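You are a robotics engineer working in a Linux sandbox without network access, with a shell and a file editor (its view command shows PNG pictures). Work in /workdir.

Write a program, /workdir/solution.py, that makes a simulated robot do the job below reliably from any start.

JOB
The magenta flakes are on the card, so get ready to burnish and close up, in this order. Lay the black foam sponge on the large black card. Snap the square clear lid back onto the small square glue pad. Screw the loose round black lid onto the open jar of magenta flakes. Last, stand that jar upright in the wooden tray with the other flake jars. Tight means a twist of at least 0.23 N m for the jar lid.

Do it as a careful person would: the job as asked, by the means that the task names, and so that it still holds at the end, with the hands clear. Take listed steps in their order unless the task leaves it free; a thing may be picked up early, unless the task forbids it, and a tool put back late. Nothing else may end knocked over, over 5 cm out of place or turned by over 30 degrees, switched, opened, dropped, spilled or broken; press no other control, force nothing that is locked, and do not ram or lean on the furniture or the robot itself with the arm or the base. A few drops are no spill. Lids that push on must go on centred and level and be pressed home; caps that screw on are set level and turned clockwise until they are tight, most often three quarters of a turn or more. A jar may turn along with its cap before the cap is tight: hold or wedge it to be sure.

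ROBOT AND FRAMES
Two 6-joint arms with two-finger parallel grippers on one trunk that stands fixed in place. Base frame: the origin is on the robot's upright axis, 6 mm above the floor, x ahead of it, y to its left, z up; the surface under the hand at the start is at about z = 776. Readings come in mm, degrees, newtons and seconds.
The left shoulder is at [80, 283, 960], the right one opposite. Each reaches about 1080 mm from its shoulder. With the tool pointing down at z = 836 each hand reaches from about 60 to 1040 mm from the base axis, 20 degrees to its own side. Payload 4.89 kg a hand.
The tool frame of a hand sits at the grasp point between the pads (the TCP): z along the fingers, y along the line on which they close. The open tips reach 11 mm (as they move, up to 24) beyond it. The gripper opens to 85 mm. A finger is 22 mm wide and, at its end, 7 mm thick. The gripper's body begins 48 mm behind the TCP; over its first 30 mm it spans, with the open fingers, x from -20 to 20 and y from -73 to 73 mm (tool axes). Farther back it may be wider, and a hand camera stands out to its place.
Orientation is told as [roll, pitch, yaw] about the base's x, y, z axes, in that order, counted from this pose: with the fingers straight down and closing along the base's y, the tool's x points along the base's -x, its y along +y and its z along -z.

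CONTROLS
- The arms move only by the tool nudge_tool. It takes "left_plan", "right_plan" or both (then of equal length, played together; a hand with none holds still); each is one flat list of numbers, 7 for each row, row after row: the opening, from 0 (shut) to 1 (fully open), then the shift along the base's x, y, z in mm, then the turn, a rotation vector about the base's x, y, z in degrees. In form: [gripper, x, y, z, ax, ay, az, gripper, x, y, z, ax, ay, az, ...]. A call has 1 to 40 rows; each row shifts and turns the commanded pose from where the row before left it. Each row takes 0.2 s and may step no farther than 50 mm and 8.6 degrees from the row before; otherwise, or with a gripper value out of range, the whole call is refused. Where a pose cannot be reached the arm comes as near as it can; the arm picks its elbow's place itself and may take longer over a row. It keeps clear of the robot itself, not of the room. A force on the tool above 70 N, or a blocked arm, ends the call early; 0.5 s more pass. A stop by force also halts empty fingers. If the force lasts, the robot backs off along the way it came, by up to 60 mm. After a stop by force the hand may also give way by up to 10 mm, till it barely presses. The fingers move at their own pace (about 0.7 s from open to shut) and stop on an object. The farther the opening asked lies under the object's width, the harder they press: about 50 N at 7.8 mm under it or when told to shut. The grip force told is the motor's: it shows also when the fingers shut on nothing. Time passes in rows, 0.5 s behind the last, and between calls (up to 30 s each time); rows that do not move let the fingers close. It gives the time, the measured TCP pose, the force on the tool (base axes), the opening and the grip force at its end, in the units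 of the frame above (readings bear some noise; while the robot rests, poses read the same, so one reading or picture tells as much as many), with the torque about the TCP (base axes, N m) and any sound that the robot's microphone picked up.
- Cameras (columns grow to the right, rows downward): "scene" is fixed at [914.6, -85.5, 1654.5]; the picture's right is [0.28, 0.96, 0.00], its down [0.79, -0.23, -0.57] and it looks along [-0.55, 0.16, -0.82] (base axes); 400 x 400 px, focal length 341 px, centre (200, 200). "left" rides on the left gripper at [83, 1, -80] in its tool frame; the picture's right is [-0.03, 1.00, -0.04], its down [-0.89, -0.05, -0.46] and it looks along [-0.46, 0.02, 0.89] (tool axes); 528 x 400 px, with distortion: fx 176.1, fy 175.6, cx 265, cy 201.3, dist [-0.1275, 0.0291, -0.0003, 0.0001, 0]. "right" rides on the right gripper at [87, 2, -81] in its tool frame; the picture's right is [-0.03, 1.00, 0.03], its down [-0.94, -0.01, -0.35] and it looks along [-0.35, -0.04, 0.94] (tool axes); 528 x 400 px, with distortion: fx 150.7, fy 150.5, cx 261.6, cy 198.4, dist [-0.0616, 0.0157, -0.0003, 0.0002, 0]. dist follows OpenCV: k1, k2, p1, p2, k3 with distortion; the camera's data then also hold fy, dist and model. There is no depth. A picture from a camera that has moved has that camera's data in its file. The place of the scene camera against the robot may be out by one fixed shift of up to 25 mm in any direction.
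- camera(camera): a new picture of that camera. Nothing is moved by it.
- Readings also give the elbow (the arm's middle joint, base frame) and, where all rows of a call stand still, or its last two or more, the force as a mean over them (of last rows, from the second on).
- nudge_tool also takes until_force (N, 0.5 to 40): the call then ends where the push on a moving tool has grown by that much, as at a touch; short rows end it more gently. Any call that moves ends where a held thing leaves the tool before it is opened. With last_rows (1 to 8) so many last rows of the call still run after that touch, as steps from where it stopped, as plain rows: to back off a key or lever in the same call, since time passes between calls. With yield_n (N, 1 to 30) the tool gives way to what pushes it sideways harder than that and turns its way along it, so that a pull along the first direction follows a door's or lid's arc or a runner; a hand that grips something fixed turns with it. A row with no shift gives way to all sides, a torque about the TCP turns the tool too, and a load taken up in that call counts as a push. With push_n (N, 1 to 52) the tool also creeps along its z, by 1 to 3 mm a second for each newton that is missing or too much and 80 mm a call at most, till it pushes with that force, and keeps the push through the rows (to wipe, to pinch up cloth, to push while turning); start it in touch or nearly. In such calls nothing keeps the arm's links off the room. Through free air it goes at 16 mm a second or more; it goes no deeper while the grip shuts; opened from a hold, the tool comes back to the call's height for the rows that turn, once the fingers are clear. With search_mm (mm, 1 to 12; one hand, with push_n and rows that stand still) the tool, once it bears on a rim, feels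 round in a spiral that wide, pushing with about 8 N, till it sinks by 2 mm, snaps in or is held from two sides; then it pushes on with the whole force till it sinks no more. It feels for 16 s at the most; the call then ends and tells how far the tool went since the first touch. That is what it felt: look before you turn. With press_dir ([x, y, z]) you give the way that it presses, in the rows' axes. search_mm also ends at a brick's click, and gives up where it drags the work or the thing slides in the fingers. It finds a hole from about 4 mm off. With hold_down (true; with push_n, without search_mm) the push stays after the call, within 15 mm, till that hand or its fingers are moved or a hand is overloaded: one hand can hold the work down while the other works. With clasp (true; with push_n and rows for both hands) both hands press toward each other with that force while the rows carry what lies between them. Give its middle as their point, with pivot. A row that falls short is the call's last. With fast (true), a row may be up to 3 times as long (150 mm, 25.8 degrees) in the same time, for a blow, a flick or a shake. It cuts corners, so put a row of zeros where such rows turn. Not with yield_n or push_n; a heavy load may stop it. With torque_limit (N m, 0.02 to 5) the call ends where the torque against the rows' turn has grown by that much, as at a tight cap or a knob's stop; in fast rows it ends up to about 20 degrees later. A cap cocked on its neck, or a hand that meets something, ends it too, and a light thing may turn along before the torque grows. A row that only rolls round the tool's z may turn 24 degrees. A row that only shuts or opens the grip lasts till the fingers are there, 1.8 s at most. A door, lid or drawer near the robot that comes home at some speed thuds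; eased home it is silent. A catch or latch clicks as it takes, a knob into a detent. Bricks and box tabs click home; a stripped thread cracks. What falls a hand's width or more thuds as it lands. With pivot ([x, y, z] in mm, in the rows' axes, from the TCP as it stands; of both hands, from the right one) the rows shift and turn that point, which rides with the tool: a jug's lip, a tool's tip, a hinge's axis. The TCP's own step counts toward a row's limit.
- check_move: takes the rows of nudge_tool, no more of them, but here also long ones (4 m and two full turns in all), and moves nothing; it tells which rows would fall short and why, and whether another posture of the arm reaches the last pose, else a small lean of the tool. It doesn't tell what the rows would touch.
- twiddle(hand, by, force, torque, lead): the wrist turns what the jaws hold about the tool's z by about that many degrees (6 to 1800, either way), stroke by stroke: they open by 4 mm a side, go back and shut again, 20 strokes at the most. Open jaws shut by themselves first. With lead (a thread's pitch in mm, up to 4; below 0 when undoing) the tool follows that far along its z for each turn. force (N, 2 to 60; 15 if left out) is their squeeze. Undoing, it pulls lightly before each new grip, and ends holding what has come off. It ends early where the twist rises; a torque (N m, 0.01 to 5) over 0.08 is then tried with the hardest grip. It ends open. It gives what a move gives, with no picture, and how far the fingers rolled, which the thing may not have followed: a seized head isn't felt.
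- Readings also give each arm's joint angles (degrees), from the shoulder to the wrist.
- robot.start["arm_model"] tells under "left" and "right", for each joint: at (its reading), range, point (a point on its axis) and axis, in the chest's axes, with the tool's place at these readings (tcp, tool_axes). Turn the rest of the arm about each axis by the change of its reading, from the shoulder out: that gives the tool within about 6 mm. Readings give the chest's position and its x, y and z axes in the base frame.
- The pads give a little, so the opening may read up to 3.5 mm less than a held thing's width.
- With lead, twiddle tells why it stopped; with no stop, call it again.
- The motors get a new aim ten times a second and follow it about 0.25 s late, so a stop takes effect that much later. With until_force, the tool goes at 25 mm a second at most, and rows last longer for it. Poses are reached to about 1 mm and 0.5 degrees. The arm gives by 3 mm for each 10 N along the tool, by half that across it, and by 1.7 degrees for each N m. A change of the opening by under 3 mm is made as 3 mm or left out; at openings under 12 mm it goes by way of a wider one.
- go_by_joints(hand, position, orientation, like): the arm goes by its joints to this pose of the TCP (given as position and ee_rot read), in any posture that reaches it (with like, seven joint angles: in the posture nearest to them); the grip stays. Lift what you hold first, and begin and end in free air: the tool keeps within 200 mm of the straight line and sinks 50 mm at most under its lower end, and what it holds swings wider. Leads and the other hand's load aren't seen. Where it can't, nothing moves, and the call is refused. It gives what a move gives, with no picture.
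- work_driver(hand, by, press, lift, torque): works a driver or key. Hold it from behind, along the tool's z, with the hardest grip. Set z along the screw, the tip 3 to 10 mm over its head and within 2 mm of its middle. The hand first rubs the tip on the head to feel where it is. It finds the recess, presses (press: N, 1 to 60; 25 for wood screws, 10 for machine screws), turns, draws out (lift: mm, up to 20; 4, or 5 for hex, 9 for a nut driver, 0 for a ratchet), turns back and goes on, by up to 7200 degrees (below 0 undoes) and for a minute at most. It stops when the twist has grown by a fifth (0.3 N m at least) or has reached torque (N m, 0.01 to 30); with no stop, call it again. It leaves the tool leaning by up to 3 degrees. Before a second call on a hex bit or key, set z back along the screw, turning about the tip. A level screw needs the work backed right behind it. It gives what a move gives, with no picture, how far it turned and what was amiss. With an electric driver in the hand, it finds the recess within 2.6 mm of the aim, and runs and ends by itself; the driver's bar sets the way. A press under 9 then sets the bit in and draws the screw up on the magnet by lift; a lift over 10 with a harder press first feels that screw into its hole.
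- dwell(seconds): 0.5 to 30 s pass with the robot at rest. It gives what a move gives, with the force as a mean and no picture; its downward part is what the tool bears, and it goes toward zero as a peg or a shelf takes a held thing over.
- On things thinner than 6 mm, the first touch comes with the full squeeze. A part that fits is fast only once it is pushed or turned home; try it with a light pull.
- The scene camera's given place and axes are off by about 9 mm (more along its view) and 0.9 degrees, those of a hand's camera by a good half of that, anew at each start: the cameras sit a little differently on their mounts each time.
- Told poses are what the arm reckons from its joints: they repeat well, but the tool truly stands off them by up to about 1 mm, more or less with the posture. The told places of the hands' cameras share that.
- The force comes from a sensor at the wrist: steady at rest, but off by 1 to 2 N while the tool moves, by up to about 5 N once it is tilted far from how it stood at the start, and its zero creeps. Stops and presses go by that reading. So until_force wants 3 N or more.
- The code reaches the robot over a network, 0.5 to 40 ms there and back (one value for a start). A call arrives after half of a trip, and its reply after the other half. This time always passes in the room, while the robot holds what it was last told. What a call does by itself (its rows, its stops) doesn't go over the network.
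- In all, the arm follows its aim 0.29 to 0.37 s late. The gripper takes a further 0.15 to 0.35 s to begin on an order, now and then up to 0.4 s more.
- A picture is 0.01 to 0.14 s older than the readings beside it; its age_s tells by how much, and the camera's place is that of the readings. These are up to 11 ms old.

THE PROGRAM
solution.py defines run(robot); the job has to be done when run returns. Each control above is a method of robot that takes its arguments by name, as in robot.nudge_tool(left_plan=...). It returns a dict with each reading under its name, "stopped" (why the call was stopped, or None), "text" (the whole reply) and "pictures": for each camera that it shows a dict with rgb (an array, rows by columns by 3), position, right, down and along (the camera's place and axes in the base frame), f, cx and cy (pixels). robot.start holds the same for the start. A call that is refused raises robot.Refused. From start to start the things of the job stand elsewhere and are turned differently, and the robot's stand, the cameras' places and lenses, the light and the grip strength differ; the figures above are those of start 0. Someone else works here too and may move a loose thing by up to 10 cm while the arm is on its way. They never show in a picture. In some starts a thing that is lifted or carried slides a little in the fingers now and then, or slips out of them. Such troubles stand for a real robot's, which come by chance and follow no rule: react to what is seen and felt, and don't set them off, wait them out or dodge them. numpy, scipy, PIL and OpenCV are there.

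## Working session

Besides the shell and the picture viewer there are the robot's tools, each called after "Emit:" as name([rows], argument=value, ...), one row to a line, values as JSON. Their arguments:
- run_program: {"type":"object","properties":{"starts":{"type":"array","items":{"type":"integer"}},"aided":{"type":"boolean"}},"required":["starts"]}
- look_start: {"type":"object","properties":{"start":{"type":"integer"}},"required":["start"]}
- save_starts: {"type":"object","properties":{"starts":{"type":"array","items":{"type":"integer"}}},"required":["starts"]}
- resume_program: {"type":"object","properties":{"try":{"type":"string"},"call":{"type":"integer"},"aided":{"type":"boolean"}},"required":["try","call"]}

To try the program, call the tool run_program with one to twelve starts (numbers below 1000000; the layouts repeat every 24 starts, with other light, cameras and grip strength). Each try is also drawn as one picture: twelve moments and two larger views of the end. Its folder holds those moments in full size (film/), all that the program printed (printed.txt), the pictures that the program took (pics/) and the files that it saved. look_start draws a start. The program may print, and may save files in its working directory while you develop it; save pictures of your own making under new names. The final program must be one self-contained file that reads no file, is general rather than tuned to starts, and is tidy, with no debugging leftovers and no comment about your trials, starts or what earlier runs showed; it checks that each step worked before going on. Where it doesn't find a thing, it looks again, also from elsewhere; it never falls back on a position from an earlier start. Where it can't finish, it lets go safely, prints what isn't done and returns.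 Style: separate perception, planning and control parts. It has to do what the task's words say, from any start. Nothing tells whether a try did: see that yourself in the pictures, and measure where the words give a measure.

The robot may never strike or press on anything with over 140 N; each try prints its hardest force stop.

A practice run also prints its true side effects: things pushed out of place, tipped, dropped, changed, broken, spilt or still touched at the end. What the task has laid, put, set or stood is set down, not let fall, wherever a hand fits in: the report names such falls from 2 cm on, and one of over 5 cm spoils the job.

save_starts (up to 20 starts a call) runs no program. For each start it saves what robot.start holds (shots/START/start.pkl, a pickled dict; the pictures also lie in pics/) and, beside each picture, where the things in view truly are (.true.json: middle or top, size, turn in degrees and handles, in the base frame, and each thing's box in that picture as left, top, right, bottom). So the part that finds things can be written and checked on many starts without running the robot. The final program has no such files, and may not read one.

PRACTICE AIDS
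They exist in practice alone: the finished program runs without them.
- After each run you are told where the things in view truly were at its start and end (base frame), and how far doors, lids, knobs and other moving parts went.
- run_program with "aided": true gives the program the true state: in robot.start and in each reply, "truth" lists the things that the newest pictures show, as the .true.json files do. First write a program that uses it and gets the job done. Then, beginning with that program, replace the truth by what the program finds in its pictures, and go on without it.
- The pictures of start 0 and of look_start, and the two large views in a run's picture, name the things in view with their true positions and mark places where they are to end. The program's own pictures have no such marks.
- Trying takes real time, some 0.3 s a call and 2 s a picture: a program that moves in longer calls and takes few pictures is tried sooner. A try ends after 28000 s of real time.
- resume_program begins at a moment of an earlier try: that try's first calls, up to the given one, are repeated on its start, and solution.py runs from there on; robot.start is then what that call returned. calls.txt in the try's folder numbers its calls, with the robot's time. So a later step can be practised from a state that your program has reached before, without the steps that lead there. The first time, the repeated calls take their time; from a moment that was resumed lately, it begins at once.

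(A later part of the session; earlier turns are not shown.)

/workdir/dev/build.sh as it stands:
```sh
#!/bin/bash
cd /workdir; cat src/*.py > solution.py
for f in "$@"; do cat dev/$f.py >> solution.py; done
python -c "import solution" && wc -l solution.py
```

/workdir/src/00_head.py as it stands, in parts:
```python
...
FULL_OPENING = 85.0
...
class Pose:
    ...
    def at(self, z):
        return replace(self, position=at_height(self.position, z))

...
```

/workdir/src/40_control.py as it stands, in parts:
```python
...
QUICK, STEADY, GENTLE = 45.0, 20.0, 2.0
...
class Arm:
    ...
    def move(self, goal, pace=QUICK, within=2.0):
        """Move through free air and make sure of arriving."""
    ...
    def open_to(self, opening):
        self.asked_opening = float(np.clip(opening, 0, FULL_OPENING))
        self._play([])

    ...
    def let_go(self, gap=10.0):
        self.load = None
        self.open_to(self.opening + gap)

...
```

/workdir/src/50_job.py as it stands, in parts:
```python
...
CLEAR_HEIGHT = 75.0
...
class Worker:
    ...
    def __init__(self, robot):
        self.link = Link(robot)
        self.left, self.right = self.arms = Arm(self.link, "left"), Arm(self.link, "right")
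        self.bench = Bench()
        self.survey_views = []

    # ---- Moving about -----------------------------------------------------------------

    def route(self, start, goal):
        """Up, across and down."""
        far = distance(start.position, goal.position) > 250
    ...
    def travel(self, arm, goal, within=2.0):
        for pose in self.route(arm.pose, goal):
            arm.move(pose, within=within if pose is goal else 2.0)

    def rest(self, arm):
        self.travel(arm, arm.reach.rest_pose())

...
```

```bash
                    return self.bench.things[kind], views
        raise Trouble(f"the {kind.name} is not to be found")

    def look_ahead(self, arm, goal):
        """With a load in the hand, take one more look at the place where it is to go."""
        table = self.bench.table
        pose = look_down_pose(arm.sample_view, Thing(SHUT_JAR, goal.position[:2]), table, goal.yaw,
                              table + CARRY_HEIGHT + arm.load.drop)
        self.carry(arm, replace(arm.reach.within(pose), lean=goal.lean))
        return [arm.look()]

    def confirm(self, arm, thing):
        views = self.look_ahead(arm, Pose(at_height(thing.place, 0), arm.reach.heading(thing.place)))
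        if not is_in_place(views, thing, self.bench.table):
            raise Trouble(f"the {thing.kind.name} has been moved")

    # ---- Gripping, carrying and setting down ------------------------------------------

    def grip_pose(self, arm, thing):
        yaws = arm.reach.yaws(thing.place, thing.yaw, 15 if thing.kind.round else thing.kind.period)
        for yaw in roomiest_first(yaws, thing.place, thing.size[1] + 14,
                                  lambda fingers: self.bench.room(fingers, thing.kind)):
            pose = Pose(at_height(thing.place, self.bench.table + 20), yaw)
            if arm.can_follow(self.route(arm.pose, pose)):
                return pose
        raise Trouble(f"the {thing.kind.name} is out of reach")

    def pick(self, arm, thing, pose, tip_height, squeeze_by=FULL_OPENING):
        """Feel for the surface beside a thing, then grip it with the fingertips so far above that."""
        width = thing.size[1]
        arm.open_to(width + 14)
        surface = self.touch(arm, pose, CARRY_HEIGHT)
        if abs(surface - 1.5) > 5:
            raise Trouble(f"the fingers did not come down beside the {thing.kind.name}")
        arm.move(pose.at(self.bench.table + surface + tip_height).by_tips(width), within=0.5)
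        arm.open_to(width - squeeze_by)
        if abs(arm.opening - width) > 1.6:
            raise Trouble(f"the fingers do not lie flat on the {thing.kind.name}")
        arm.take(thing.kind, self.bench.table + surface)

    def carry(self, arm, goal):
        """Carry what is held, low over the bench, to above the goal."""
        level = self.bench.carry_level(arm.tips, goal.position) + arm.load.drop
        arm.move(arm.pose.at(level), STEADY)
        arm.move(goal.by_tips(arm.opening).at(level), STEADY, within=0.5)

    def lower_load(self, arm):
        """Lower what is held until it touches. Returns how far its foot then is over the table."""
        if not arm.feel((self.bench.table - 8 - min(arm.foot, arm.lowest)) * UP):
            raise Trouble(f"the {arm.load.kind.name} found nothing to stand on")
        return arm.foot - self.bench.table

    def release(self, arm, gap=10.0):
        """Note where the held thing now is, open the fingers and draw them straight up."""
        if arm.load:
            self.bench.note(Thing(arm.load.kind, arm.tips[:2], arm.pose.yaw))
        arm.let_go(gap)
        arm.move(arm.pose.at(max(arm.pose.z, self.bench.table + CLEAR_HEIGHT)), STEADY)

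    def put_aside(self, arm):
        """Bring what is held down on the bare table. Returns how far its foot then is over the table."""
        place = self.bench.free_place(arm.tips, arm.load.kind)
        self.carry(arm, replace(arm.load.grip, position=at_height(place, 0)))
        return self.lower_load(arm)


class Job(Worker):
    """The left hand does the sponge and the jar; the right hand does the glue pad and steadies the jar."""

    def __init__(self, robot):
        super().__init__(robot)
        self.pad_covered = self.jar_covered = self.jar_tight = False

    def run(self):
        steps = [("look over the bench", self.get_bearings),
                 ("lay the sponge on the card", self.lay_sponge),
                 ("snap the clear lid onto the glue pad", self.snap_pad_lid),
                 ("screw the black lid onto the jar", self.screw_jar_lid),
                 ("stand the jar in the tray", self.stand_jar_in_tray)]
        while steps and self.attempt(*steps[0]):
            steps.pop(0)
        for arm in self.arms:
            with suppress(Trouble):
                self.rest(arm)
        print("Not done: " + "; ".join(title for title, _ in steps) if steps else "The job is done.")

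    def attempt(self, title, step):
        for _ in range(TRIES):
            try:
                step()
                print(f"Done: {title}.")
                return True
            except Trouble as trouble:
                print(f"Trouble while trying to {title}: {trouble}.")
                self.free_hands()
        return False

    def free_hands(self):
        """Set down whatever a hand still holds, open both and lift them."""
        with suppress(Trouble):
            if np.linalg.norm(self.right.pose.lean) > 50:
                self.withdraw_holder()
        for arm in self.arms:
            with suppress(Trouble):
                if arm.holds() and arm.load.kind is SPONGE:
                    self.lower_sponge_on_card()
                elif arm.holds() and arm.load.kind is SHUT_JAR:
                    self.put_jar_aside()
                elif arm.holds():
                    self.put_aside(arm)
            with suppress(Trouble):
                self.release(arm, gap=25 if arm.opening < 20 else 10)

    # ---- The sponge -------------------------------------------------------------------

    def lay_sponge(self):
        arm, table = self.left, self.bench.table
        sponge, views = self.locate(arm, SPONGE)
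        if lies_on_card(views, sponge, table):
            return
        self.pick_sponge(sponge)
        self.lower_sponge_on_card()
        self.release(arm, gap=25)
        sponge, views = self.locate(arm, SPONGE)
        if not lies_on_card(views, sponge, table):
            self.survey()
            raise Trouble("the sponge is not on the card")

    def pick_sponge(self, sponge):
        """Go down round the sponge as far as its pocket allows, and pinch it lightly."""
        arm = self.left
        yaw = arm.reach.yaws(sponge.place, sponge.yaw, SPONGE.period)[0]
        arm.open_to(34)
        if self.touch(arm, arm.reach.leaned(Pose(at_height(sponge.place, 0), yaw)), 45) > SPONGE.height - 4:
            raise Trouble("the fingers did not come down beside the sponge")
        arm.move(arm.pose.shifted(1.5 * UP), within=0.5)
        arm.open_to(9)
        if arm.squeeze < 0.7:
            raise Trouble("the fingers missed the sponge")
        arm.take(SPONGE, min(self.bench.table + SPONGE_FOOT, arm.lowest - 1.5))

    def lower_sponge_on_card(self):
        arm = self.left
        self.carry(arm, replace(arm.pose, position=at_height(self.bench.things[CARD].place, 0)))
        arm.feel((self.bench.table + CARD.height + 1 - arm.foot) * UP, force=3.0, pace=4.0)

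    # ---- The glue pad -----------------------------------------------------------------

    def snap_pad_lid(self):
        pad, _ = self.locate(self.right, GLUE_PAD)
        if not self.pad_covered:
            self.cover_pad(pad)
        self.press_lid_home(pad)

    def cover_pad(self, pad):
        arm = self.right
        lid, _ = self.locate(arm, PAD_LID)
        self.pick(arm, lid, self.grip_pose(arm, lid), tip_height=3.0, squeeze_by=5.0)
        self.confirm(arm, pad)
        self.carry(arm, self.grip_pose(arm, pad))
        if not -3 < self.lower_load(arm) - PAD_LID_FOOT < 5:
            raise Trouble("the lid did not slip over the pad")
        self.pad_covered = True
        self.release(arm)
        del self.bench.things[PAD_LID]

    def press_lid_home(self, pad):
        """Press on the lid's middle with shut fingers until it snaps; if it does not, take it off again."""
        arm = self.right
        pose = self.grip_pose(arm, pad)
        arm.open_to(0)
        top = self.touch(arm, pose, CARRY_HEIGHT)
        if top < PAD_LID_FOOT:
            raise Trouble("the glue pad has been moved")
        for force in (30, 42, 52):
            if -2.2 < top - PAD_LID_TOP < 5 and "snap" not in self.link.heard:
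                arm.press(force)
        arm.ease_off()
        arm.move(arm.pose.at(self.bench.table + CLEAR_HEIGHT), STEADY)
        if "snap" not in self.link.heard:
            if top > PAD_LID_TOP - 2.2:
                self.pick(arm, Thing(PAD_LID, pad.place), pose, tip_height=top - 9, squeeze_by=5.0)
                arm.take(PAD_LID, arm.lowest - 3)
            self.pad_covered = False
            raise Trouble("the lid did not snap on")

    # ---- The jar ----------------------------------------------------------------------

    def screw_jar_lid(self):
        if self.jar_tight:
            return
        if self.jar_covered:
            jar, _ = self.locate(self.left, SHUT_JAR)
            self.pick(self.left, jar, self.grip_pose(self.left, jar), tip_height=JAR_LID_FOOT_SHUT + 2)
        else:
            self.cover_jar()
        self.tighten()
        self.put_jar_aside()

    def cover_jar(self):
        """Set the lid on the standing jar and run it down its thread."""
        arm, bench = self.left, self.bench
        jar, _ = self.locate(arm, OPEN_JAR)
        lid, _ = self.locate(arm, JAR_LID)
        self.pick(arm, lid, self.grip_pose(arm, lid), tip_height=2.0)
        self.confirm(arm, jar)
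        wound_back = Pose(at_height(jar.place, 0), arm.reach.heading(jar.place) + 110)
        self.carry(arm, wound_back)
        if not -2 < self.lower_load(arm) - JAR_LID_FOOT_LOOSE < 4:
            raise Trouble("the lid did not settle on the jar's neck")
        del bench.things[OPEN_JAR], bench.things[JAR_LID]
        bench.note(Thing(SHUT_JAR, jar.place))
        self.jar_covered = True
        arm.take(SHUT_JAR, bench.table)
        self.run_down(220)
        arm.regrip(wound_back.at(arm.pose.z))
        self.run_down(150)
        arm.take(SHUT_JAR, bench.table)

    def run_down(self, angle):
        """Turn the lid clockwise; the push keeps the jar from turning along."""
        arm = self.left
        arm.press(25)
        arm.go(arm.pose.rolled(-angle), turn_pace=20, push_n=25, torque_limit=0.25)
        arm.ease_off()

    def tighten(self):
        """Hold the jar with the other hand and turn the lid until the twist is well over what is asked."""
        arm, holder = self.left, self.right
        place = self.bench.free_place((480, 0), SHUT_JAR)
        on_lid, on_jar = twist_poses(place, self.bench.table)
        self.carry(arm, Pose(at_height(place, 0), on_lid.yaw))
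        upright = arm.pose
        holder.open_to(62)
        holder.move(on_jar.shifted(60 * UP - 130 * on_jar.axes[:, 2]))
        arm.move(on_lid, STEADY, within=0.8)
        holder.move(on_jar.shifted(-55 * on_jar.axes[:, 2]), within=0.8)
        if holder.feel(55 * on_jar.axes[:, 2], force=6.0, pace=5.0):
            raise Trouble("the other hand ran against the jar")
        slack = arm.twist
        holder.open_to(0)
        if not 0.8 < holder.opening / arm.load.width < 0.96:
            raise Trouble("the other hand did not get hold of the jar under its lid")
        print(f"The jar's lid is turned to {self.turn_tight(slack):.2f} N m.")
        self.jar_tight = True
        self.withdraw_holder()
        arm.move(replace(upright, yaw=arm.pose.yaw), STEADY)

    def turn_tight(self, slack):
        """Turn in steps that are short once the lid resists. Returns the twist that was reached."""
        arm = self.left
        start, angle, step = arm.pose, 0.0, 1.0
        for _ in range(80):
            angle += step
            arm.go(start.rolled(-angle))
            twist = arm.twist - slack
            if twist > TIGHT:
                return twist
            step = 1.5 if twist > 0.12 else min(2 * step, 10)
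            if angle > 90:
                arm.regrip(start)
                angle, step = 0.0, 1.0
        raise Trouble("the lid does not get tight")

    def withdraw_holder(self):
        holder = self.right
        holder.open_to(62)
        holder.move(holder.pose.shifted(-60 * holder.pose.axes[:, 2]), STEADY)
        holder.move(holder.pose.shifted(60 * UP - 70 * holder.pose.axes[:, 2]))
        holder.move(holder.reach.rest_pose())

    def put_jar_aside(self):
        """Stand the jar on the table; if the lid comes all the way down, the jar has not come along."""
        arm = self.left
        if self.put_aside(arm) < -JAR_LID_FOOT_SHUT / 2:
            self.jar_covered = self.jar_tight = False
            self.bench.note(replace(self.bench.things.pop(SHUT_JAR), kind=OPEN_JAR))
            arm.take(JAR_LID, self.bench.table)
        self.release(arm)

    def stand_jar_in_tray(self):
        arm, table = self.left, self.bench.table
        tray, views = self.locate(arm, TRAY)
        if holds_shut_jar(views, tray, table):
            return
        goal, room = tray_pose(arm.reach, tray, tray_contents(views, tray, table), table)
        if room < SHUT_JAR.radius:
            raise Trouble("there is no room in the tray")
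        jar, _ = self.locate(arm, SHUT_JAR)
        self.pick(arm, jar, replace(goal, position=at_height(jar.place, 0)), tip_height=JAR_LID_FOOT_SHUT + 3)
        if not is_bare_wood(self.look_ahead(arm, goal), goal.position[:2], table):
            raise Trouble("the place in the tray is no longer free")
        self.carry(arm, goal)
        if self.lower_load(arm) > TRAY_FLOOR + 7:
            raise Trouble("the jar met something on its way into the tray")
        self.release(arm)
        tray, views = self.locate(arm, TRAY)
        if not holds_shut_jar(views, tray, table):
            raise Trouble("the jar is not seen in the tray")


def run(robot):
    Job(robot).run()
E
cat > dev/hook.py <<'E'


# ---------------- DEV HOOK ----------------
import pickle, traceback, builtins, time as _time
np.set_printoptions(precision=1, suppress=True, linewidth=200)
_LOG=[]; _JOB=[None]; _OUT=[]
_NAMES={'black card':'large black card','wooden tray':'wooden jar tray','sponge':'burnishing sponge','glue pad':'mini stamp pad','clear lid':'pad lid','black lid':'jar lid','open jar':'magenta flake jar','shut jar':'magenta flake jar'}
def _t(): return _JOB[0].link.reading['time']
def _p(*a): _OUT.append('%6.1f '%_t()+' '.join(map(str,a)))
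def print(*a):
    _p('>>>',*a)
    if not a[0].startswith('Done'): builtins.print('%.0f'%_t(),*a)
def _truth(name,near):
    T=[t for t in _JOB[0].link.reading.get('truth',[]) if t['name']==_NAMES.get(name,'magenta flake jar')]
    if not T: return ''
    t=min(T,key=lambda t:distance(t.get('centre',t.get('top')),near))
    return 'TRUE %s y%s t%s %s'%(t.get('centre',t.get('top')),t.get('yaw'),t.get('tilt'),t.get('foot_top_z',''))
def _f(x):
    if isinstance(x,Thing): return '<%s %s y%.1f s%.3f q%.2f>'%(x.kind.name,x.place,x.yaw,x.scale,x.score)
    if isinstance(x,(Kind,Arm)): return x.name
    if isinstance(x,View): return 'v'
    if isinstance(x,Pose): return 'P(%s %.1f %s)'%(x.position,x.yaw,x.lean[:2])
    if isinstance(x,(list,tuple)): return '['+','.join(_f(i) for i in x)+']' if not(x and isinstance(x[0],View)) else 'V%d'%len(x)
    if isinstance(x,float): return '%.2f'%x
    if isinstance(x,(Job,Reach)): return ''
    if isinstance(x,np.ndarray) and x.size>6: return 'A%d'%len(x)
    return str(x)[:110]
def _wrap(owner,name,extra=None):
    f=getattr(owner,name) if owner else globals()[name]
    def g(*a,**k):
        r=f(*a,**k); _p(name,' '.join(_f(i) for i in a),'->',_f(r),extra(r,*a) if extra else ''); return r
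    if owner: setattr(owner,name,g)
    else: globals()[name]=g
_look=Arm.look
def _look2(self):
    v=_look(self); w=copy(v); w.rgb=v.rgb.astype(np.uint8)
    _LOG.append(dict(arm=self.name,t=_t(),view={k:(x if k not in('camera','pose') else dict(x.__dict__)) for k,x in w.__dict__.items()},truth=self.link.reading.get('truth'),by=[f.name for f in traceback.extract_stack()[-7:-1]])); return v
Arm.look=_look2
def _st(r,a,*_): return '| %s F%s tw%.2f w%.1f sq%.1f %s'%(_f(a.pose),a._read('contact_force'),a.twist,a.opening,a.squeeze,a.link.reading.get('heard',''))
_play=Arm._play
def _play2(self,rows,**o):
    try: r=_play(self,rows,**o)
    except Trouble: _p('LOST',self.link.reading['stopped'],_st(0,self),_truth(self.load.kind.name,self.pose.position) if self.load else ''); raise
    if o or r or self.load or self.link.reading.get('heard'): _p('  play',self.name,len(rows),o,(r or '')[:200 if not o else 18],_st(r,self),_truth(self.load.kind.name,self.pose.position) if self.load else '')
    return r
Arm._play=_play2
_move=Arm.move
def _move2(self,goal,*a,**k):
    try: return _move(self,goal,*a,**k)
    except Trouble: _p('MOVE FAIL',self.name,_f(goal),_st(0,self),self.link.reading[self.name+'_joint angles']); raise
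Arm.move=_move2
_call=Link.call
def _call2(self,c,**k):
    r=_call(self,c,**k)
    if c=='check_move' and 'every row' not in r['text']: _p('CHECK',r['text'][:200])
    return r
Link.call=_call2
_wrap(Worker,'locate',lambda r,*a:_truth(r[0].kind.name,r[0].place))
_wrap(Arm,'take',lambda r,a,*_:_st(r,a)+' '+_truth(a.load.kind.name,a.pose.position))
for _n in('lower_load','touch','candidates'): _wrap(Worker,_n)
for _n in('lies_on_card','calibrate','is_in_place','is_bare_wood','holds_shut_jar','tray_pose'): _wrap(None,_n)
_search=search
def search(*a,**k):
    r=_search(*a,**k)
    if k.get('count')==1: _p('search',_f(a[0]),a[2],'->',_f(r))
    return r
def _main(job): job.run()
def run(robot):
    job=_JOB[0]=Job(robot); t0=_time.time()
    try: _main(job)
    finally:
        b=job.bench
        _p('table %.1f'%b.table,'pictures',len(_LOG),'real %.0f'%(_time.time()-t0))
        open('debug.txt','w').write('\n'.join(_OUT)+'\n')
        pickle.dump(dict(log=_LOG,table=b.table,bare=b.bare,clutter=b.clutter,cams={a.name:a.camera.__dict__ for a in job.arms}),open('log.pkl','wb'))
E
sed -i 's/def faint_spots(views, centre, half, table, count=4)/def faint_spots(views, centre, half, table, count)/; s/def search(views, kind, centre, half, table, count=4)/def search(views, kind, centre, half, table, count)/' src/20_find.py
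dev/build.sh hook; python -m pyflakes solution.py 2>&1 | head; python - <<'E'
import pickle,solution as S
class R: start=pickle.load(open('shots/0/start.pkl','rb'))
j=S.Job(R)
for a in j.arms: print(a.reach,a.reach.heading(a.pose.position),a.pose,a.lowest, a.reach.leaned(S.Pose(S.np.array([255.,370*a.reach.side,800]),-14.*a.reach.side)))
E
```

```text
1411 solution.py
python3.13: No module named pyflakes
Reach(base=array([ 60. , 419.8]), offset=np.float64(-134.07158999999996)) 8.250688363619313 Pose(position=array([579.8, 359.7, 989.9]), yaw=np.float64(0.1000000000000032), lean=array([ 0. , -0.1,  0. ])) 978.9854693969039 Pose(position=array([255., 370., 800.]), yaw=-14.0, lean=array([ 4.8, 19.4,  0. ]))
Reach(base=array([  60. , -420.2]), offset=np.float64(134.04419000000001)) 4.2709596659944165 Pose(position=array([ 678.4, -239.6,  977.2]), yaw=np.float64(5.329070518200751e-15), lean=array([0., 0., 0.])) 966.3046514143681 Pose(position=array([ 255., -370.,  800.]), yaw=14.0, lean=array([-4.8, 19.4,  0. ]))
```

```bash
cd /workdir && python - <<'E'
p='src/50_job.py'; s=open(p).read()
s=s.replace('''        views = []
        for pose in poses:
            self.travel(arm, pose)
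            if arm.asked_opening < FULL_OPENING:
                arm.open_to(FULL_OPENING)
''','''        self.rise(arm)
        arm.open_to(FULL_OPENING)
        views = []
        for pose in poses:
            self.travel(arm, pose)
''')
s=s.replace('''    def rest(self, arm):''','''    def rise(self, arm):
        arm.move(arm.pose.at(max(arm.pose.z, self.bench.table + CLEAR_HEIGHT)), STEADY)

    def rest(self, arm):''')
s=s.replace('''        arm.let_go(gap)
        arm.move(arm.pose.at(max(arm.pose.z, self.bench.table + CLEAR_HEIGHT)), STEADY)
''','''        arm.let_go(gap)
        self.rise(arm)
''')
s=s.replace('''        arm.move(arm.pose.at(self.bench.table + CLEAR_HEIGHT), STEADY)
''','''        self.rise(arm)
''')
open(p,'w').write(s)
E
dev/build.sh hook
```

```text
1414 solution.py
```

Emit:
run_program(starts=[0,1,2,3,4,6,15,16], aided=true)

```text
start 0: the program ran to its end; ended at 456 s after 253 calls; force stops 0; side effects: none; picture: runs/018_start0/film.png
truly, at the start (base frame, mm): burnishing sponge middle [742.0, 281.0, 789.0]; large black card middle [610.0, -14.0, 776.0], its own corners [[487.0, 117.0, 776.0], [517.0, -167.0, 776.0], [732.0, -145.0, 777.0], [702.0, 140.0, 776.0]], 100% lying open; mini stamp pad middle [311.0, -191.0, 781.0], turned 52.0 degrees; magenta flake jar middle [365.0, 173.0, 787.0], turned 146.0 degrees; wooden jar tray top [311.0, 327.0, 777.0], turned -176.0 degrees; heart stamp middle [630.0, 373.0, 798.0], turned -110.0 degrees; pen cap middle [627.0, -272.0, 782.0], turned -93.0 degrees; ring stamp middle [544.0, 421.0, 798.0], turned -71.0 degrees; soft mop brush middle [497.0, 402.0, 781.0], turned -6.0 degrees; glue pen middle [579.0, -268.0, 782.0], turned -93.0 degrees; small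 non-stick sheet middle [789.0, -290.0, 776.0], its own corners [[825.0, -201.0, 776.0], [694.0, -274.0, 776.0], [753.0, -379.0, 776.0], [884.0, -306.0, 776.0]], 100% lying open; star stamp middle [720.0, 476.0, 798.0], turned -137.0 degrees; jar lid middle [619.0, 544.0, 797.0], turned -48.0 degrees; blister tray middle [734.0, 278.0, 784.0], turned -77.0 degrees; jar lid middle [361.0, 357.0, 801.0], turned -143.0 degrees; jar lid middle [364.0, 304.0, 801.0], turned 142.0 degrees
truly, at the end (base frame, mm): burnishing sponge middle [611.0, -17.0, 789.0]; large black card middle [610.0, -14.0, 776.0], its own corners [[487.0, 117.0, 776.0], [517.0, -167.0, 776.0], [732.0, -145.0, 777.0], [702.0, 140.0, 776.0]], 100% lying open; mini stamp pad middle [312.0, -190.0, 781.0], turned 51.0 degrees; wooden jar tray top [311.0, 327.0, 777.0], turned -176.0 degrees; ring stamp middle [544.0, 421.0, 798.0], turned -71.0 degrees; jar lid middle [361.0, 357.0, 801.0], turned -143.0 degrees; soft mop brush middle [497.0, 402.0, 781.0], turned -6.0 degrees; jar lid middle [364.0, 304.0, 801.0], turned 142.0 degrees; jar lid middle [619.0, 544.0, 797.0], turned -48.0 degrees; small dish middle [561.0, 617.0, 788.0], turned -140.0 degrees; jar lid middle [272.0, 339.0, 801.0], turned 35.0 degrees; card blank middle [591.0, -571.0, 774.0], its own corners [[514.0, -524.0, 774.0], [521.0, -629.0, 774.0], [669.0, -618.0, 774.0], [661.0, -513.0, 774.0]], 100% lying open; jar lid middle [312.0, 300.0, 801.0], turned 167.0 degrees; wooden jar tray middle [311.0, 327.0, 782.0], turned -176.0 degrees; heart stamp middle [630.0, 373.0, 798.0], turned -110.0 degrees; glue pen middle [579.0, -268.0, 782.0], turned -93.0 degrees
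truly, parts that move: window box lid turns from 0 (shut) to 170 (open) degrees: -0 at the start, -0 to -0 on the way, -0 at the end; box dust tab turns from 95 (shut) to 0 (open) degrees: 0 at the start, 0 to 0 on the way, 0 at the end; box flap turns from 0 (shut) to 150 (open) degrees: 88 at the start, 88 to 88 on the way, 88 at the end; heat tool switch slides from 0 (shut) to 14 (open) mm: 0 at the start, 0 to 0 on the way, 0 at the end
358 The jar's lid is turned to 0.43 N m.
456 The job is done.

start 1: the program ran to its end; ended at 442 s after 260 calls; force stops 0; side effects: none; picture: runs/018_start1/film.png
truly, at the start (base frame, mm): burnishing sponge middle [756.0, 257.0, 802.0]; large black card middle [611.0, -31.0, 789.0], its own corners [[495.0, 105.0, 789.0], [512.0, -180.0, 788.0], [727.0, -168.0, 789.0], [711.0, 118.0, 789.0]], 100% lying open; mini stamp pad middle [255.0, -130.0, 793.0], turned 27.0 degrees; magenta flake jar middle [375.0, 69.0, 799.0], turned -110.0 degrees; wooden jar tray top [388.0, 374.0, 790.0], turned 177.0 degrees; glue pen middle [569.0, -284.0, 794.0], turned -96.0 degrees; pen cap middle [617.0, -290.0, 794.0], turned -96.0 degrees; ring stamp middle [603.0, 371.0, 810.0], turned -23.0 degrees; blister tray middle [749.0, 255.0, 797.0], turned -79.0 degrees; star stamp middle [704.0, 438.0, 810.0], turned -56.0 degrees; heart stamp middle [587.0, 440.0, 810.0], turned -137.0 degrees; small non-stick sheet middle [778.0, -315.0, 788.0], its own corners [[818.0, -228.0, 788.0], [684.0, -295.0, 788.0], [738.0, -403.0, 788.0], [872.0, -335.0, 788.0]], 100% lying open; soft mop brush middle [520.0, 389.0, 794.0], turned -170.0 degrees; pad lid middle [352.0, -281.0, 792.0], turned -125.0 degrees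; jar lid middle [438.0, 344.0, 813.0], turned 135.0 degrees; jar lid middle [651.0, 520.0, 809.0], turned -81.0 degrees
truly, at the end (base frame, mm): burnishing sponge middle [612.0, -28.0, 802.0]; large black card middle [611.0, -31.0, 789.0], its own corners [[495.0, 105.0, 789.0], [512.0, -180.0, 788.0], [727.0, -168.0, 789.0], [711.0, 118.0, 789.0]], 100% lying open; mini stamp pad middle [255.0, -131.0, 793.0], turned 27.0 degrees; wooden jar tray top [388.0, 374.0, 790.0], turned 177.0 degrees; jar lid middle [441.0, 398.0, 813.0], turned -150.0 degrees; jar lid middle [350.0, 388.0, 813.0], turned 21.0 degrees; jar lid middle [438.0, 344.0, 813.0], turned 135.0 degrees; jar lid middle [386.0, 347.0, 813.0], turned 160.0 degrees; wooden jar tray middle [388.0, 374.0, 795.0], turned 177.0 degrees; heart stamp middle [587.0, 440.0, 810.0], turned -137.0 degrees; soft mop brush middle [520.0, 389.0, 794.0], turned -170.0 degrees; card blank middle [568.0, -587.0, 786.0], its own corners [[492.0, -537.0, 786.0], [495.0, -642.0, 786.0], [643.0, -638.0, 786.0], [640.0, -533.0, 786.0]], 100% lying open; ring stamp middle [603.0, 371.0, 810.0], turned -23.0 degrees; small dish middle [599.0, 599.0, 800.0], turned -115.0 degrees; jar lid middle [651.0, 520.0, 809.0], turned -81.0 degrees; glue pen middle [569.0, -284.0, 794.0], turned -96.0 degrees
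truly, parts that move: window box lid turns from 0 (shut) to 170 (open) degrees: -0 at the start, -0 to -0 on the way, -0 at the end; box flap turns from 0 (shut) to 150 (open) degrees: 88 at the start, 88 to 88 on the way, 88 at the end; box dust tab turns from 95 (shut) to 0 (open) degrees: -0 at the start, -0 to -0 on the way, -0 at the end; heat tool switch slides from 0 (shut) to 14 (open) mm: 0 at the start, 0 to 0 on the way, 0 at the end
346 The jar's lid is turned to 0.57 N m.
442 The job is done.

start 2: the program ran to its end; ended at 446 s after 249 calls; force stops 0; side effects: none; picture: runs/018_start2/film.png
truly, at the start (base frame, mm): burnishing sponge middle [901.0, 171.0, 790.0]; large black card middle [772.0, -125.0, 777.0], its own corners [[649.0, 5.0, 777.0], [681.0, -279.0, 777.0], [895.0, -255.0, 777.0], [863.0, 30.0, 777.0]], 100% lying open; mini stamp pad middle [435.0, -264.0, 782.0], turned 168.0 degrees; magenta flake jar middle [448.0, 103.0, 788.0], turned 122.0 degrees; wooden jar tray top [423.0, 369.0, 778.0], turned -115.0 degrees; glue pen middle [744.0, -379.0, 783.0], turned -93.0 degrees; pen cap middle [792.0, -383.0, 783.0], turned -93.0 degrees; pad lid middle [524.0, -374.0, 780.0], turned -30.0 degrees; ring stamp middle [724.0, 223.0, 799.0], turned -25.0 degrees; soft mop brush middle [656.0, 290.0, 782.0], turned -6.0 degrees; small non-stick sheet middle [954.0, -399.0, 776.0], its own corners [[989.0, -310.0, 776.0], [859.0, -384.0, 776.0], [919.0, -489.0, 776.0], [1049.0, -414.0, 776.0]], 100% lying open; paper sheet middle [791.0, -94.0, 776.0], its own corners [[666.0, 31.0, 776.0], [702.0, -246.0, 776.0], [916.0, -218.0, 776.0], [881.0, 59.0, 776.0]], 100% lying open; jar lid middle [527.0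, -144.0, 780.0], turned -88.0 degrees; paper sheet middle [800.0, -94.0, 777.0], its own corners [[675.0, 31.0, 777.0], [711.0, -246.0, 777.0], [925.0, -218.0, 780.0], [890.0, 58.0, 777.0]], 100% lying open; heart stamp middle [742.0, 343.0, 799.0], turned -124.0 degrees; jar lid middle [448.0, 358.0, 802.0], turned -132.0 degrees
truly, at the end (base frame, mm): burnishing sponge middle [774.0, -125.0, 790.0]; large black card middle [772.0, -125.0, 777.0], its own corners [[649.0, 5.0, 777.0], [681.0, -279.0, 777.0], [895.0, -255.0, 777.0], [863.0, 30.0, 777.0]], 100% lying open; mini stamp pad middle [435.0, -264.0, 782.0], turned 168.0 degrees; wooden jar tray top [423.0, 369.0, 778.0], turned -115.0 degrees; jar lid middle [421.0, 428.0, 802.0], turned -82.0 degrees; jar lid middle [470.0, 405.0, 802.0], turned -157.0 degrees; jar lid middle [448.0, 358.0, 802.0], turned -132.0 degrees; jar lid middle [395.0, 341.0, 802.0], turned 25.0 degrees; wooden jar tray middle [423.0, 369.0, 783.0], turned -115.0 degrees; pad lid middle [435.0, -264.0, 786.0], turned -12.0 degrees; small dish middle [718.0, 521.0, 789.0], turned -87.0 degrees; kitchen scale tare button middle [673.0, 652.0, 793.0], slid to -0.0 (shut 0.0, open 2.0); soft mop brush middle [656.0, 290.0, 782.0], turned -6.0 degrees; glue pen middle [744.0, -379.0, 783.0], turned -93.0 degrees; heart stamp middle [742.0, 343.0, 799.0], turned -124.0 degrees; jar lid middle [777.0, 433.0, 798.0], turned -115.0 degrees
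truly, parts that move: box dust tab turns from 95 (shut) to 0 (open) degrees: -0 at the start, -0 to -0 on the way, -0 at the end; window box lid turns from 0 (shut) to 170 (open) degrees: -0 at the start, -0 to -0 on the way, -0 at the end; kitchen scale tare button slides from 0 (shut) to 2 (open) mm: -0 at the start, -0 to -0 on the way, -0 at the end; box flap turns from 0 (shut) to 150 (open) degrees: 88 at the start, 88 to 88 on the way, 88 at the end
350 The jar's lid is turned to 0.42 N m.
446 The job is done.

start 3: the program ran to its end; ended at 638 s after 382 calls; force stops 0; side effects: none; picture: runs/018_start3/film.png
truly, at the start (base frame, mm): burnishing sponge middle [774.0, 223.0, 798.0]; large black card middle [623.0, -62.0, 785.0], its own corners [[509.0, 77.0, 785.0], [520.0, -209.0, 785.0], [736.0, -201.0, 786.0], [725.0, 85.0, 786.0]], 100% lying open; mini stamp pad middle [357.0, -140.0, 790.0], turned -60.0 degrees; magenta flake jar middle [318.0, 5.0, 796.0], turned -76.0 degrees; wooden jar tray top [284.0, 141.0, 787.0], turned 176.0 degrees; pen cap middle [623.0, -321.0, 791.0], turned -97.0 degrees; glue pen middle [575.0, -314.0, 791.0], turned -97.0 degrees; small non-stick sheet middle [783.0, -350.0, 785.0], its own corners [[825.0, -264.0, 785.0], [689.0, -328.0, 785.0], [741.0, -436.0, 785.0], [876.0, -372.0, 785.0]], 100% lying open; pad lid middle [377.0, -311.0, 789.0], turned -47.0 degrees; card blank middle [567.0, -617.0, 783.0], its own corners [[492.0, -565.0, 783.0], [493.0, -670.0, 783.0], [641.0, -669.0, 783.0], [640.0, -564.0, 783.0]], 100% lying open; jar lid middle [338.0, 164.0, 810.0], turned -151.0 degrees; soft mop brush middle [540.0, 360.0, 791.0], turned -171.0 degrees; jar lid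 middle [334.0, 110.0, 810.0], turned 134.0 degrees; ring stamp middle [605.0, 365.0, 807.0], turned -86.0 degrees; non-stick sheet middle [889.0, -325.0, 785.0], its own corners [[833.0, -175.0, 792.0], [755.0, -412.0, 785.0], [945.0, -475.0, 785.0], [1023.0, -237.0, 785.0]], 100% lying open; embossing heat tool middle [810.0, -578.0, 810.0], turned 167.0 degrees
truly, at the end (base frame, mm): burnishing sponge middle [623.0, -65.0, 798.0]; large black card middle [623.0, -62.0, 785.0], its own corners [[509.0, 77.0, 785.0], [520.0, -209.0, 785.0], [736.0, -201.0, 786.0], [725.0, 85.0, 786.0]], 100% lying open; mini stamp pad middle [363.0, -137.0, 790.0], turned -61.0 degrees; wooden jar tray top [284.0, 141.0, 787.0], turned 176.0 degrees; soft mop brush middle [540.0, 360.0, 791.0], turned -171.0 degrees; ring stamp middle [605.0, 365.0, 807.0], turned -86.0 degrees; heart stamp middle [640.0, 434.0, 807.0], turned -62.0 degrees; card blank middle [567.0, -617.0, 783.0], its own corners [[492.0, -565.0, 783.0], [493.0, -670.0, 783.0], [641.0, -669.0, 783.0], [640.0, -564.0, 783.0]], 100% lying open; glue pen middle [575.0, -314.0, 791.0], turned -97.0 degrees; pen cap middle [623.0, -321.0, 791.0], turned -97.0 degrees; star stamp middle [731.0, 422.0, 807.0], turned -45.0 degrees; card blank middle [566.0, -747.0, 783.0], its own corners [[498.0, -687.0, 783.0], [486.0, -791.0, 783.0], [633.0, -808.0, 783.0], [645.0, -704.0, 783.0]], 100% lying open; jar lid middle [338.0, 164.0, 810.0], turned -151.0 degrees; green flake jar middle [338.0, 164.0, 800.0], turned -151.0 degrees; pad lid middle [363.0, -137.0, 795.0], turned 29.0 degrees; wooden jar tray middle [284.0, 141.0, 792.0], turned 176.0 degrees
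truly, parts that move: window box lid turns from 0 (shut) to 170 (open) degrees: -0 at the start, -0 to -0 on the way, -0 at the end; box dust tab turns from 95 (shut) to 0 (open) degrees: 0 at the start, 0 to 0 on the way, 0 at the end; box flap turns from 0 (shut) to 150 (open) degrees: 88 at the start, 88 to 88 on the way, 88 at the end; dial turns from 0 (shut) to 355 (open) degrees: 0 at the start, 0 to 0 on the way, 0 at the end; kitchen scale tare button slides from 0 (shut) to 2 (open) mm: -0 at the start, -0 to -0 on the way, -0 at the end; heat tool switch slides from 0 (shut) to 14 (open) mm: 0 at the start, 0 to 0 on the way, 0 at the end
395 Trouble while trying to screw the black lid onto the jar: the lid did not settle on the jar's neck.
468 Trouble while trying to screw the black lid onto the jar: the fingers do not lie flat on the black lid.
507 Trouble while trying to screw the black lid onto the jar: the fingers do not lie flat on the black lid.
547 Trouble while trying to screw the black lid onto the jar: the fingers do not lie flat on the black lid.
588 Trouble while trying to screw the black lid onto the jar: the fingers do not lie flat on the black lid.
628 Trouble while trying to screw the black lid onto the jar: the fingers do not lie flat on the black lid.
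638 Not done: screw the black lid onto the jar; stand the jar in the tray

start 4: the program ran to its end; ended at 506 s after 290 calls; force stops 0; side effects: none; picture: runs/018_start4/film.png
truly, at the start (base frame, mm): burnishing sponge middle [759.0, 296.0, 805.0]; large black card middle [628.0, 0.0, 792.0], its own corners [[505.0, 131.0, 792.0], [536.0, -153.0, 792.0], [751.0, -130.0, 792.0], [720.0, 154.0, 792.0]], 100% lying open; mini stamp pad middle [360.0, 34.0, 796.0], turned 179.0 degrees; magenta flake jar middle [455.0, -24.0, 802.0], turned 101.0 degrees; wooden jar tray top [337.0, 225.0, 793.0], turned -110.0 degrees; ring stamp middle [604.0, 362.0, 813.0], turned -93.0 degrees; soft mop brush middle [514.0, 415.0, 797.0], turned -6.0 degrees; glue pen middle [598.0, -254.0, 797.0], turned -93.0 degrees; jar lid middle [381.0, 264.0, 816.0], turned -152.0 degrees; pen cap middle [646.0, -258.0, 798.0], turned -93.0 degrees; heart stamp middle [620.0, 419.0, 813.0], turned -101.0 degrees; gold flake jar middle [381.0, 264.0, 806.0], turned -152.0 degrees; jar lid middle [363.0, 215.0, 816.0], turned -127.0 degrees; silver flake jar middle [363.0, 215.0, 806.0], turned -127.0 degrees; jar lid middle [330.0, 283.0, 816.0], turned -77.0 degrees; green flake jar middle [330.0, 283.0, 806.0], turned -77.0 degrees
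truly, at the end (base frame, mm): burnishing sponge middle [630.0, 2.0, 805.0]; large black card middle [628.0, 0.0, 792.0], its own corners [[505.0, 131.0, 792.0], [536.0, -153.0, 792.0], [751.0, -130.0, 792.0], [720.0, 154.0, 792.0]], 100% lying open; mini stamp pad middle [360.0, 34.0, 796.0], turned 179.0 degrees; wooden jar tray top [337.0, 225.0, 793.0], turned -110.0 degrees; soft mop brush middle [514.0, 415.0, 797.0], turned -6.0 degrees; jar lid middle [615.0, 547.0, 812.0], turned -22.0 degrees; heart stamp middle [620.0, 419.0, 813.0], turned -101.0 degrees; ring stamp middle [604.0, 362.0, 813.0], turned -93.0 degrees; card blank middle [611.0, -557.0, 789.0], its own corners [[534.0, -511.0, 789.0], [542.0, -615.0, 789.0], [689.0, -604.0, 789.0], [681.0, -499.0, 789.0]], 100% lying open; jar lid middle [330.0, 283.0, 816.0], turned -77.0 degrees; jar lid middle [381.0, 264.0, 816.0], turned -152.0 degrees; gold flake jar middle [381.0, 264.0, 806.0], turned -152.0 degrees; small dish middle [588.0, 644.0, 804.0], turned -127.0 degrees; star stamp middle [677.0, 469.0, 813.0], turned -111.0 degrees; jar lid middle [365.0, 217.0, 816.0], turned -129.0 degrees; wooden jar tray middle [337.0, 225.0, 798.0], turned -110.0 degrees
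truly, parts that move: window box lid turns from 0 (shut) to 170 (open) degrees: -0 at the start, -0 to -0 on the way, -0 at the end; box flap turns from 0 (shut) to 150 (open) degrees: 88 at the start, 88 to 88 on the way, 88 at the end; box dust tab turns from 95 (shut) to 0 (open) degrees: 0 at the start, 0 to 0 on the way, 0 at the end; heat tool switch slides from 0 (shut) to 14 (open) mm: 0 at the start, 0 to 0 on the way, 0 at the end
290 Trouble while trying to screw the black lid onto the jar: the lid did not settle on the jar's neck.
417 The jar's lid is turned to 0.42 N m.
506 The job is done.

start 6: the program ran to its end; ended at 450 s after 252 calls; force stops 0; side effects: none; picture: runs/018_start6/film.png
truly, at the start (base frame, mm): burnishing sponge middle [768.0, 227.0, 805.0]; large black card middle [612.0, -56.0, 793.0], its own corners [[501.0, 85.0, 792.0], [507.0, -201.0, 792.0], [723.0, -196.0, 793.0], [717.0, 90.0, 793.0]], 100% lying open; mini stamp pad middle [311.0, -44.0, 797.0], turned 86.0 degrees; magenta flake jar middle [454.0, 18.0, 803.0], turned 43.0 degrees; wooden jar tray top [308.0, 397.0, 794.0], turned -142.0 degrees; pen cap middle [609.0, -314.0, 798.0], turned -98.0 degrees; small non-stick sheet middle [768.0, -346.0, 792.0], its own corners [[812.0, -260.0, 792.0], [675.0, -322.0, 792.0], [725.0, -431.0, 792.0], [861.0, -369.0, 792.0]], 100% lying open; glue pen middle [561.0, -306.0, 798.0], turned -98.0 degrees; non-stick sheet middle [875.0, -322.0, 792.0], its own corners [[822.0, -172.0, 800.0], [739.0, -408.0, 793.0], [929.0, -473.0, 792.0], [1010.0, -236.0, 792.0]], 100% lying open; soft mop brush middle [535.0, 368.0, 798.0], turned -11.0 degrees; ring stamp middle [590.0, 362.0, 814.0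], turned -101.0 degrees; heart stamp middle [664.0, 354.0, 814.0], turned -165.0 degrees; window box lid middle [912.0, -40.0, 880.0], turned to -0.0 degrees (shut 0.0, open 170.0); paper sheet middle [644.0, -28.0, 792.0], its own corners [[531.0, 108.0, 792.0], [541.0, -171.0, 792.0], [756.0, -163.0, 795.0], [746.0, 116.0, 792.0]], 100% lying open; paper sheet middle [635.0, -26.0, 792.0], its own corners [[522.0, 109.0, 792.0], [532.0, -170.0, 792.0], [748.0, -162.0, 792.0], [737.0, 117.0, 792.0]], 100% lying open; large jar lid middle [910.0, -37.0, 858.0], turned -94.0 degrees
truly, at the end (base frame, mm): burnishing sponge middle [612.0, -58.0, 805.0]; large black card middle [612.0, -56.0, 793.0], its own corners [[501.0, 85.0, 792.0], [507.0, -201.0, 792.0], [723.0, -196.0, 793.0], [717.0, 90.0, 793.0]], 100% lying open; mini stamp pad middle [311.0, -45.0, 797.0], turned 86.0 degrees; wooden jar tray top [308.0, 397.0, 794.0], turned -142.0 degrees; jar lid middle [366.0, 407.0, 817.0], turned 176.0 degrees; jar lid middle [333.0, 450.0, 817.0], turned -109.0 degrees; jar lid middle [325.0, 376.0, 817.0], turned -159.0 degrees; wooden jar tray middle [308.0, 397.0, 799.0], turned -142.0 degrees; jar lid middle [271.0, 384.0, 817.0], turned 15.0 degrees; soft mop brush middle [535.0, 368.0, 798.0], turned -11.0 degrees; card blank middle [548.0, -610.0, 790.0], its own corners [[475.0, -556.0, 790.0], [474.0, -661.0, 790.0], [622.0, -663.0, 790.0], [623.0, -558.0, 790.0]], 100% lying open; ring stamp middle [590.0, 362.0, 814.0], turned -101.0 degrees; jar lid middle [650.0, 496.0, 813.0], turned -51.0 degrees; glue pen middle [561.0, -306.0, 798.0], turned -98.0 degrees; empty jar middle [650.0, 496.0, 803.0], turned -51.0 degrees; small dish middle [628.0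, 591.0, 804.0], turned -65.0 degrees
truly, parts that move: window box lid turns from 0 (shut) to 170 (open) degrees: -0 at the start, -0 to -0 on the way, -0 at the end; box flap turns from 0 (shut) to 150 (open) degrees: 88 at the start, 88 to 88 on the way, 88 at the end; box dust tab turns from 95 (shut) to 0 (open) degrees: 0 at the start, 0 to 0 on the way, 0 at the end
350 The jar's lid is turned to 0.42 N m.
450 The job is done.

start 15: the program ran to its end; ended at 518 s after 285 calls; force stops 0; side effects: none; picture: runs/018_start15/film.png
truly, at the start (base frame, mm): burnishing sponge middle [762.0, 290.0, 796.0]; large black card middle [610.0, 5.0, 783.0], its own corners [[497.0, 145.0, 783.0], [506.0, -141.0, 782.0], [722.0, -134.0, 783.0], [713.0, 152.0, 783.0]], 100% lying open; mini stamp pad middle [371.0, -298.0, 787.0], turned -67.0 degrees; magenta flake jar middle [244.0, 213.0, 793.0], turned 140.0 degrees; wooden jar tray top [338.0, 361.0, 784.0], turned 164.0 degrees; glue pen middle [561.0, -246.0, 788.0], turned -98.0 degrees; pen cap middle [608.0, -253.0, 788.0], turned -98.0 degrees; ring stamp middle [583.0, 437.0, 804.0], turned -29.0 degrees; soft mop brush middle [529.0, 428.0, 788.0], turned -172.0 degrees; jar lid middle [395.0, 373.0, 807.0], turned -163.0 degrees; heart stamp middle [635.0, 482.0, 804.0], turned -159.0 degrees; jar lid middle [381.0, 321.0, 807.0], turned 122.0 degrees; paper sheet middle [631.0, 35.0, 782.0], its own corners [[517.0, 169.0, 782.0], [530.0, -110.0, 782.0], [746.0, -100.0, 782.0], [733.0, 179.0, 782.0]], 100% lying open; paper sheet middle [640.0, 34.0, 782.0], its own corners [[526.0, 168.0, 782.0], [539.0, -111.0, 782.0], [755.0, -100.0, 785.0], [742.0, 178.0,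 782.0]], 100% lying open; star stamp middle [722.0, 405.0, 804.0], turned -95.0 degrees; jar lid middle [652.0, 542.0, 803.0], turned -131.0 degrees
truly, at the end (base frame, mm): burnishing sponge middle [611.0, 2.0, 796.0]; large black card middle [610.0, 5.0, 783.0], its own corners [[497.0, 145.0, 783.0], [506.0, -141.0, 782.0], [722.0, -134.0, 783.0], [713.0, 152.0, 783.0]], 100% lying open; mini stamp pad middle [370.0, -298.0, 787.0], turned -67.0 degrees; wooden jar tray top [338.0, 361.0, 784.0], turned 164.0 degrees; jar lid middle [395.0, 373.0, 807.0], turned -163.0 degrees; soft mop brush middle [529.0, 428.0, 788.0], turned -172.0 degrees; jar lid middle [305.0, 384.0, 807.0], turned 0.0 degrees; ring stamp middle [583.0, 437.0, 804.0], turned -29.0 degrees; jar lid middle [381.0, 321.0, 807.0], turned 122.0 degrees; card blank middle [551.0, -549.0, 780.0], its own corners [[477.0, -497.0, 780.0], [477.0, -602.0, 780.0], [625.0, -602.0, 780.0], [625.0, -497.0, 780.0]], 100% lying open; jar lid middle [331.0, 335.0, 807.0], turned 147.0 degrees; wooden jar tray middle [338.0, 361.0, 789.0], turned 164.0 degrees; pad lid middle [370.0, -298.0, 792.0], turned -67.0 degrees; heart stamp middle [635.0, 482.0, 804.0], turned -159.0 degrees; card blank middle [550.0, -679.0, 780.0], its own corners [[483.0, -618.0, 780.0], [470.0, -723.0, 780.0], [617.0, -740.0, 780.0], [629.0, -636.0, 780.0]], 100% lying open; glue pen middle [561.0, -246.0, 788.0], turned -98.0 degrees
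truly, parts that move: window box lid turns from 0 (shut) to 170 (open) degrees: -0 at the start, -0 to -0 on the way, -0 at the end; box flap turns from 0 (shut) to 150 (open) degrees: 88 at the start, 88 to 88 on the way, 88 at the end; box dust tab turns from 95 (shut) to 0 (open) degrees: 0 at the start, 0 to 0 on the way, 0 at the end; heat tool switch slides from 0 (shut) to 14 (open) mm: 0 at the start, 0 to 0 on the way, 0 at the end
292 Trouble while trying to screw the black lid onto the jar: the lid did not settle on the jar's neck.
418 The jar's lid is turned to 0.42 N m.
518 The job is done.

start 16: the program ran to its end; ended at 439 s after 257 calls; force stops 0; side effects: none; picture: runs/018_start16/film.png
truly, at the start (base frame, mm): burnishing sponge middle [751.0, 314.0, 796.0]; large black card middle [613.0, 22.0, 783.0], its own corners [[493.0, 155.0, 783.0], [517.0, -130.0, 783.0], [732.0, -112.0, 783.0], [709.0, 173.0, 783.0]], 100% lying open; mini stamp pad middle [271.0, -169.0, 788.0], turned -154.0 degrees; magenta flake jar middle [451.0, 4.0, 794.0], turned -122.0 degrees; wooden jar tray top [303.0, 224.0, 784.0], turned -94.0 degrees; ring stamp middle [588.0, 407.0, 805.0], turned -43.0 degrees; heart stamp middle [599.0, 464.0, 805.0], turned -140.0 degrees; soft mop brush middle [511.0, 440.0, 789.0], turned -169.0 degrees; blister tray middle [744.0, 311.0, 791.0], turned -78.0 degrees; glue pen middle [577.0, -232.0, 789.0], turned -95.0 degrees; pen cap middle [625.0, -237.0, 789.0], turned -95.0 degrees; star stamp middle [740.0, 511.0, 805.0], turned -27.0 degrees; jar lid middle [619.0, 569.0, 804.0], turned -103.0 degrees; pad lid middle [355.0, -225.0, 786.0], turned -73.0 degrees; jar lid middle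 [333.0, 274.0, 808.0], turned -136.0 degrees; gold flake jar middle [333.0, 274.0, 798.0], turned -136.0 degrees
truly, at the end (base frame, mm): burnishing sponge middle [612.0, 20.0, 796.0]; large black card middle [613.0, 22.0, 783.0], its own corners [[494.0, 155.0, 783.0], [517.0, -130.0, 783.0], [732.0, -112.0, 783.0], [709.0, 173.0, 783.0]], 100% lying open; mini stamp pad middle [271.0, -170.0, 788.0], turned -154.0 degrees; wooden jar tray top [303.0, 224.0, 784.0], turned -94.0 degrees; soft mop brush middle [511.0, 440.0, 789.0], turned -169.0 degrees; heart stamp middle [599.0, 464.0, 805.0], turned -140.0 degrees; ring stamp middle [588.0, 407.0, 805.0], turned -43.0 degrees; card blank middle [583.0, -535.0, 781.0], its own corners [[506.0, -487.0, 781.0], [512.0, -592.0, 781.0], [660.0, -584.0, 781.0], [654.0, -479.0, 781.0]], 100% lying open; jar lid middle [619.0, 569.0, 804.0], turned -103.0 degrees; jar lid middle [333.0, 274.0, 808.0], turned -136.0 degrees; jar lid middle [280.0, 278.0, 808.0], turned -61.0 degrees; card blank middle [588.0, -665.0, 781.0], its own corners [[518.0, -608.0, 781.0], [511.0, -712.0, 781.0], [658.0, -723.0, 781.0], [666.0, -618.0, 781.0]], 100% lying open; jar lid middle [333.0, 226.0, 808.0], turned -111.0 degrees; glue pen middle [577.0, -232.0, 789.0], turned -95.0 degrees; wooden jar tray middle [303.0, 224.0, 789.0], turned -94.0 degrees; star stamp middle [740.0, 511.0, 805.0], turned -27.0 degrees
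truly, parts that move: window box lid turns from 0 (shut) to 170 (open) degrees: -0 at the start, -0 to -0 on the way, -0 at the end; box dust tab turns from 95 (shut) to 0 (open) degrees: 0 at the start, 0 to 0 on the way, 0 at the end; box flap turns from 0 (shut) to 150 (open) degrees: 88 at the start, 88 to 88 on the way, 88 at the end; heat tool switch slides from 0 (shut) to 14 (open) mm: 0 at the start, 0 to 0 on the way, 0 at the end
349 The jar's lid is turned to 0.42 N m.
439 The job is done.
```

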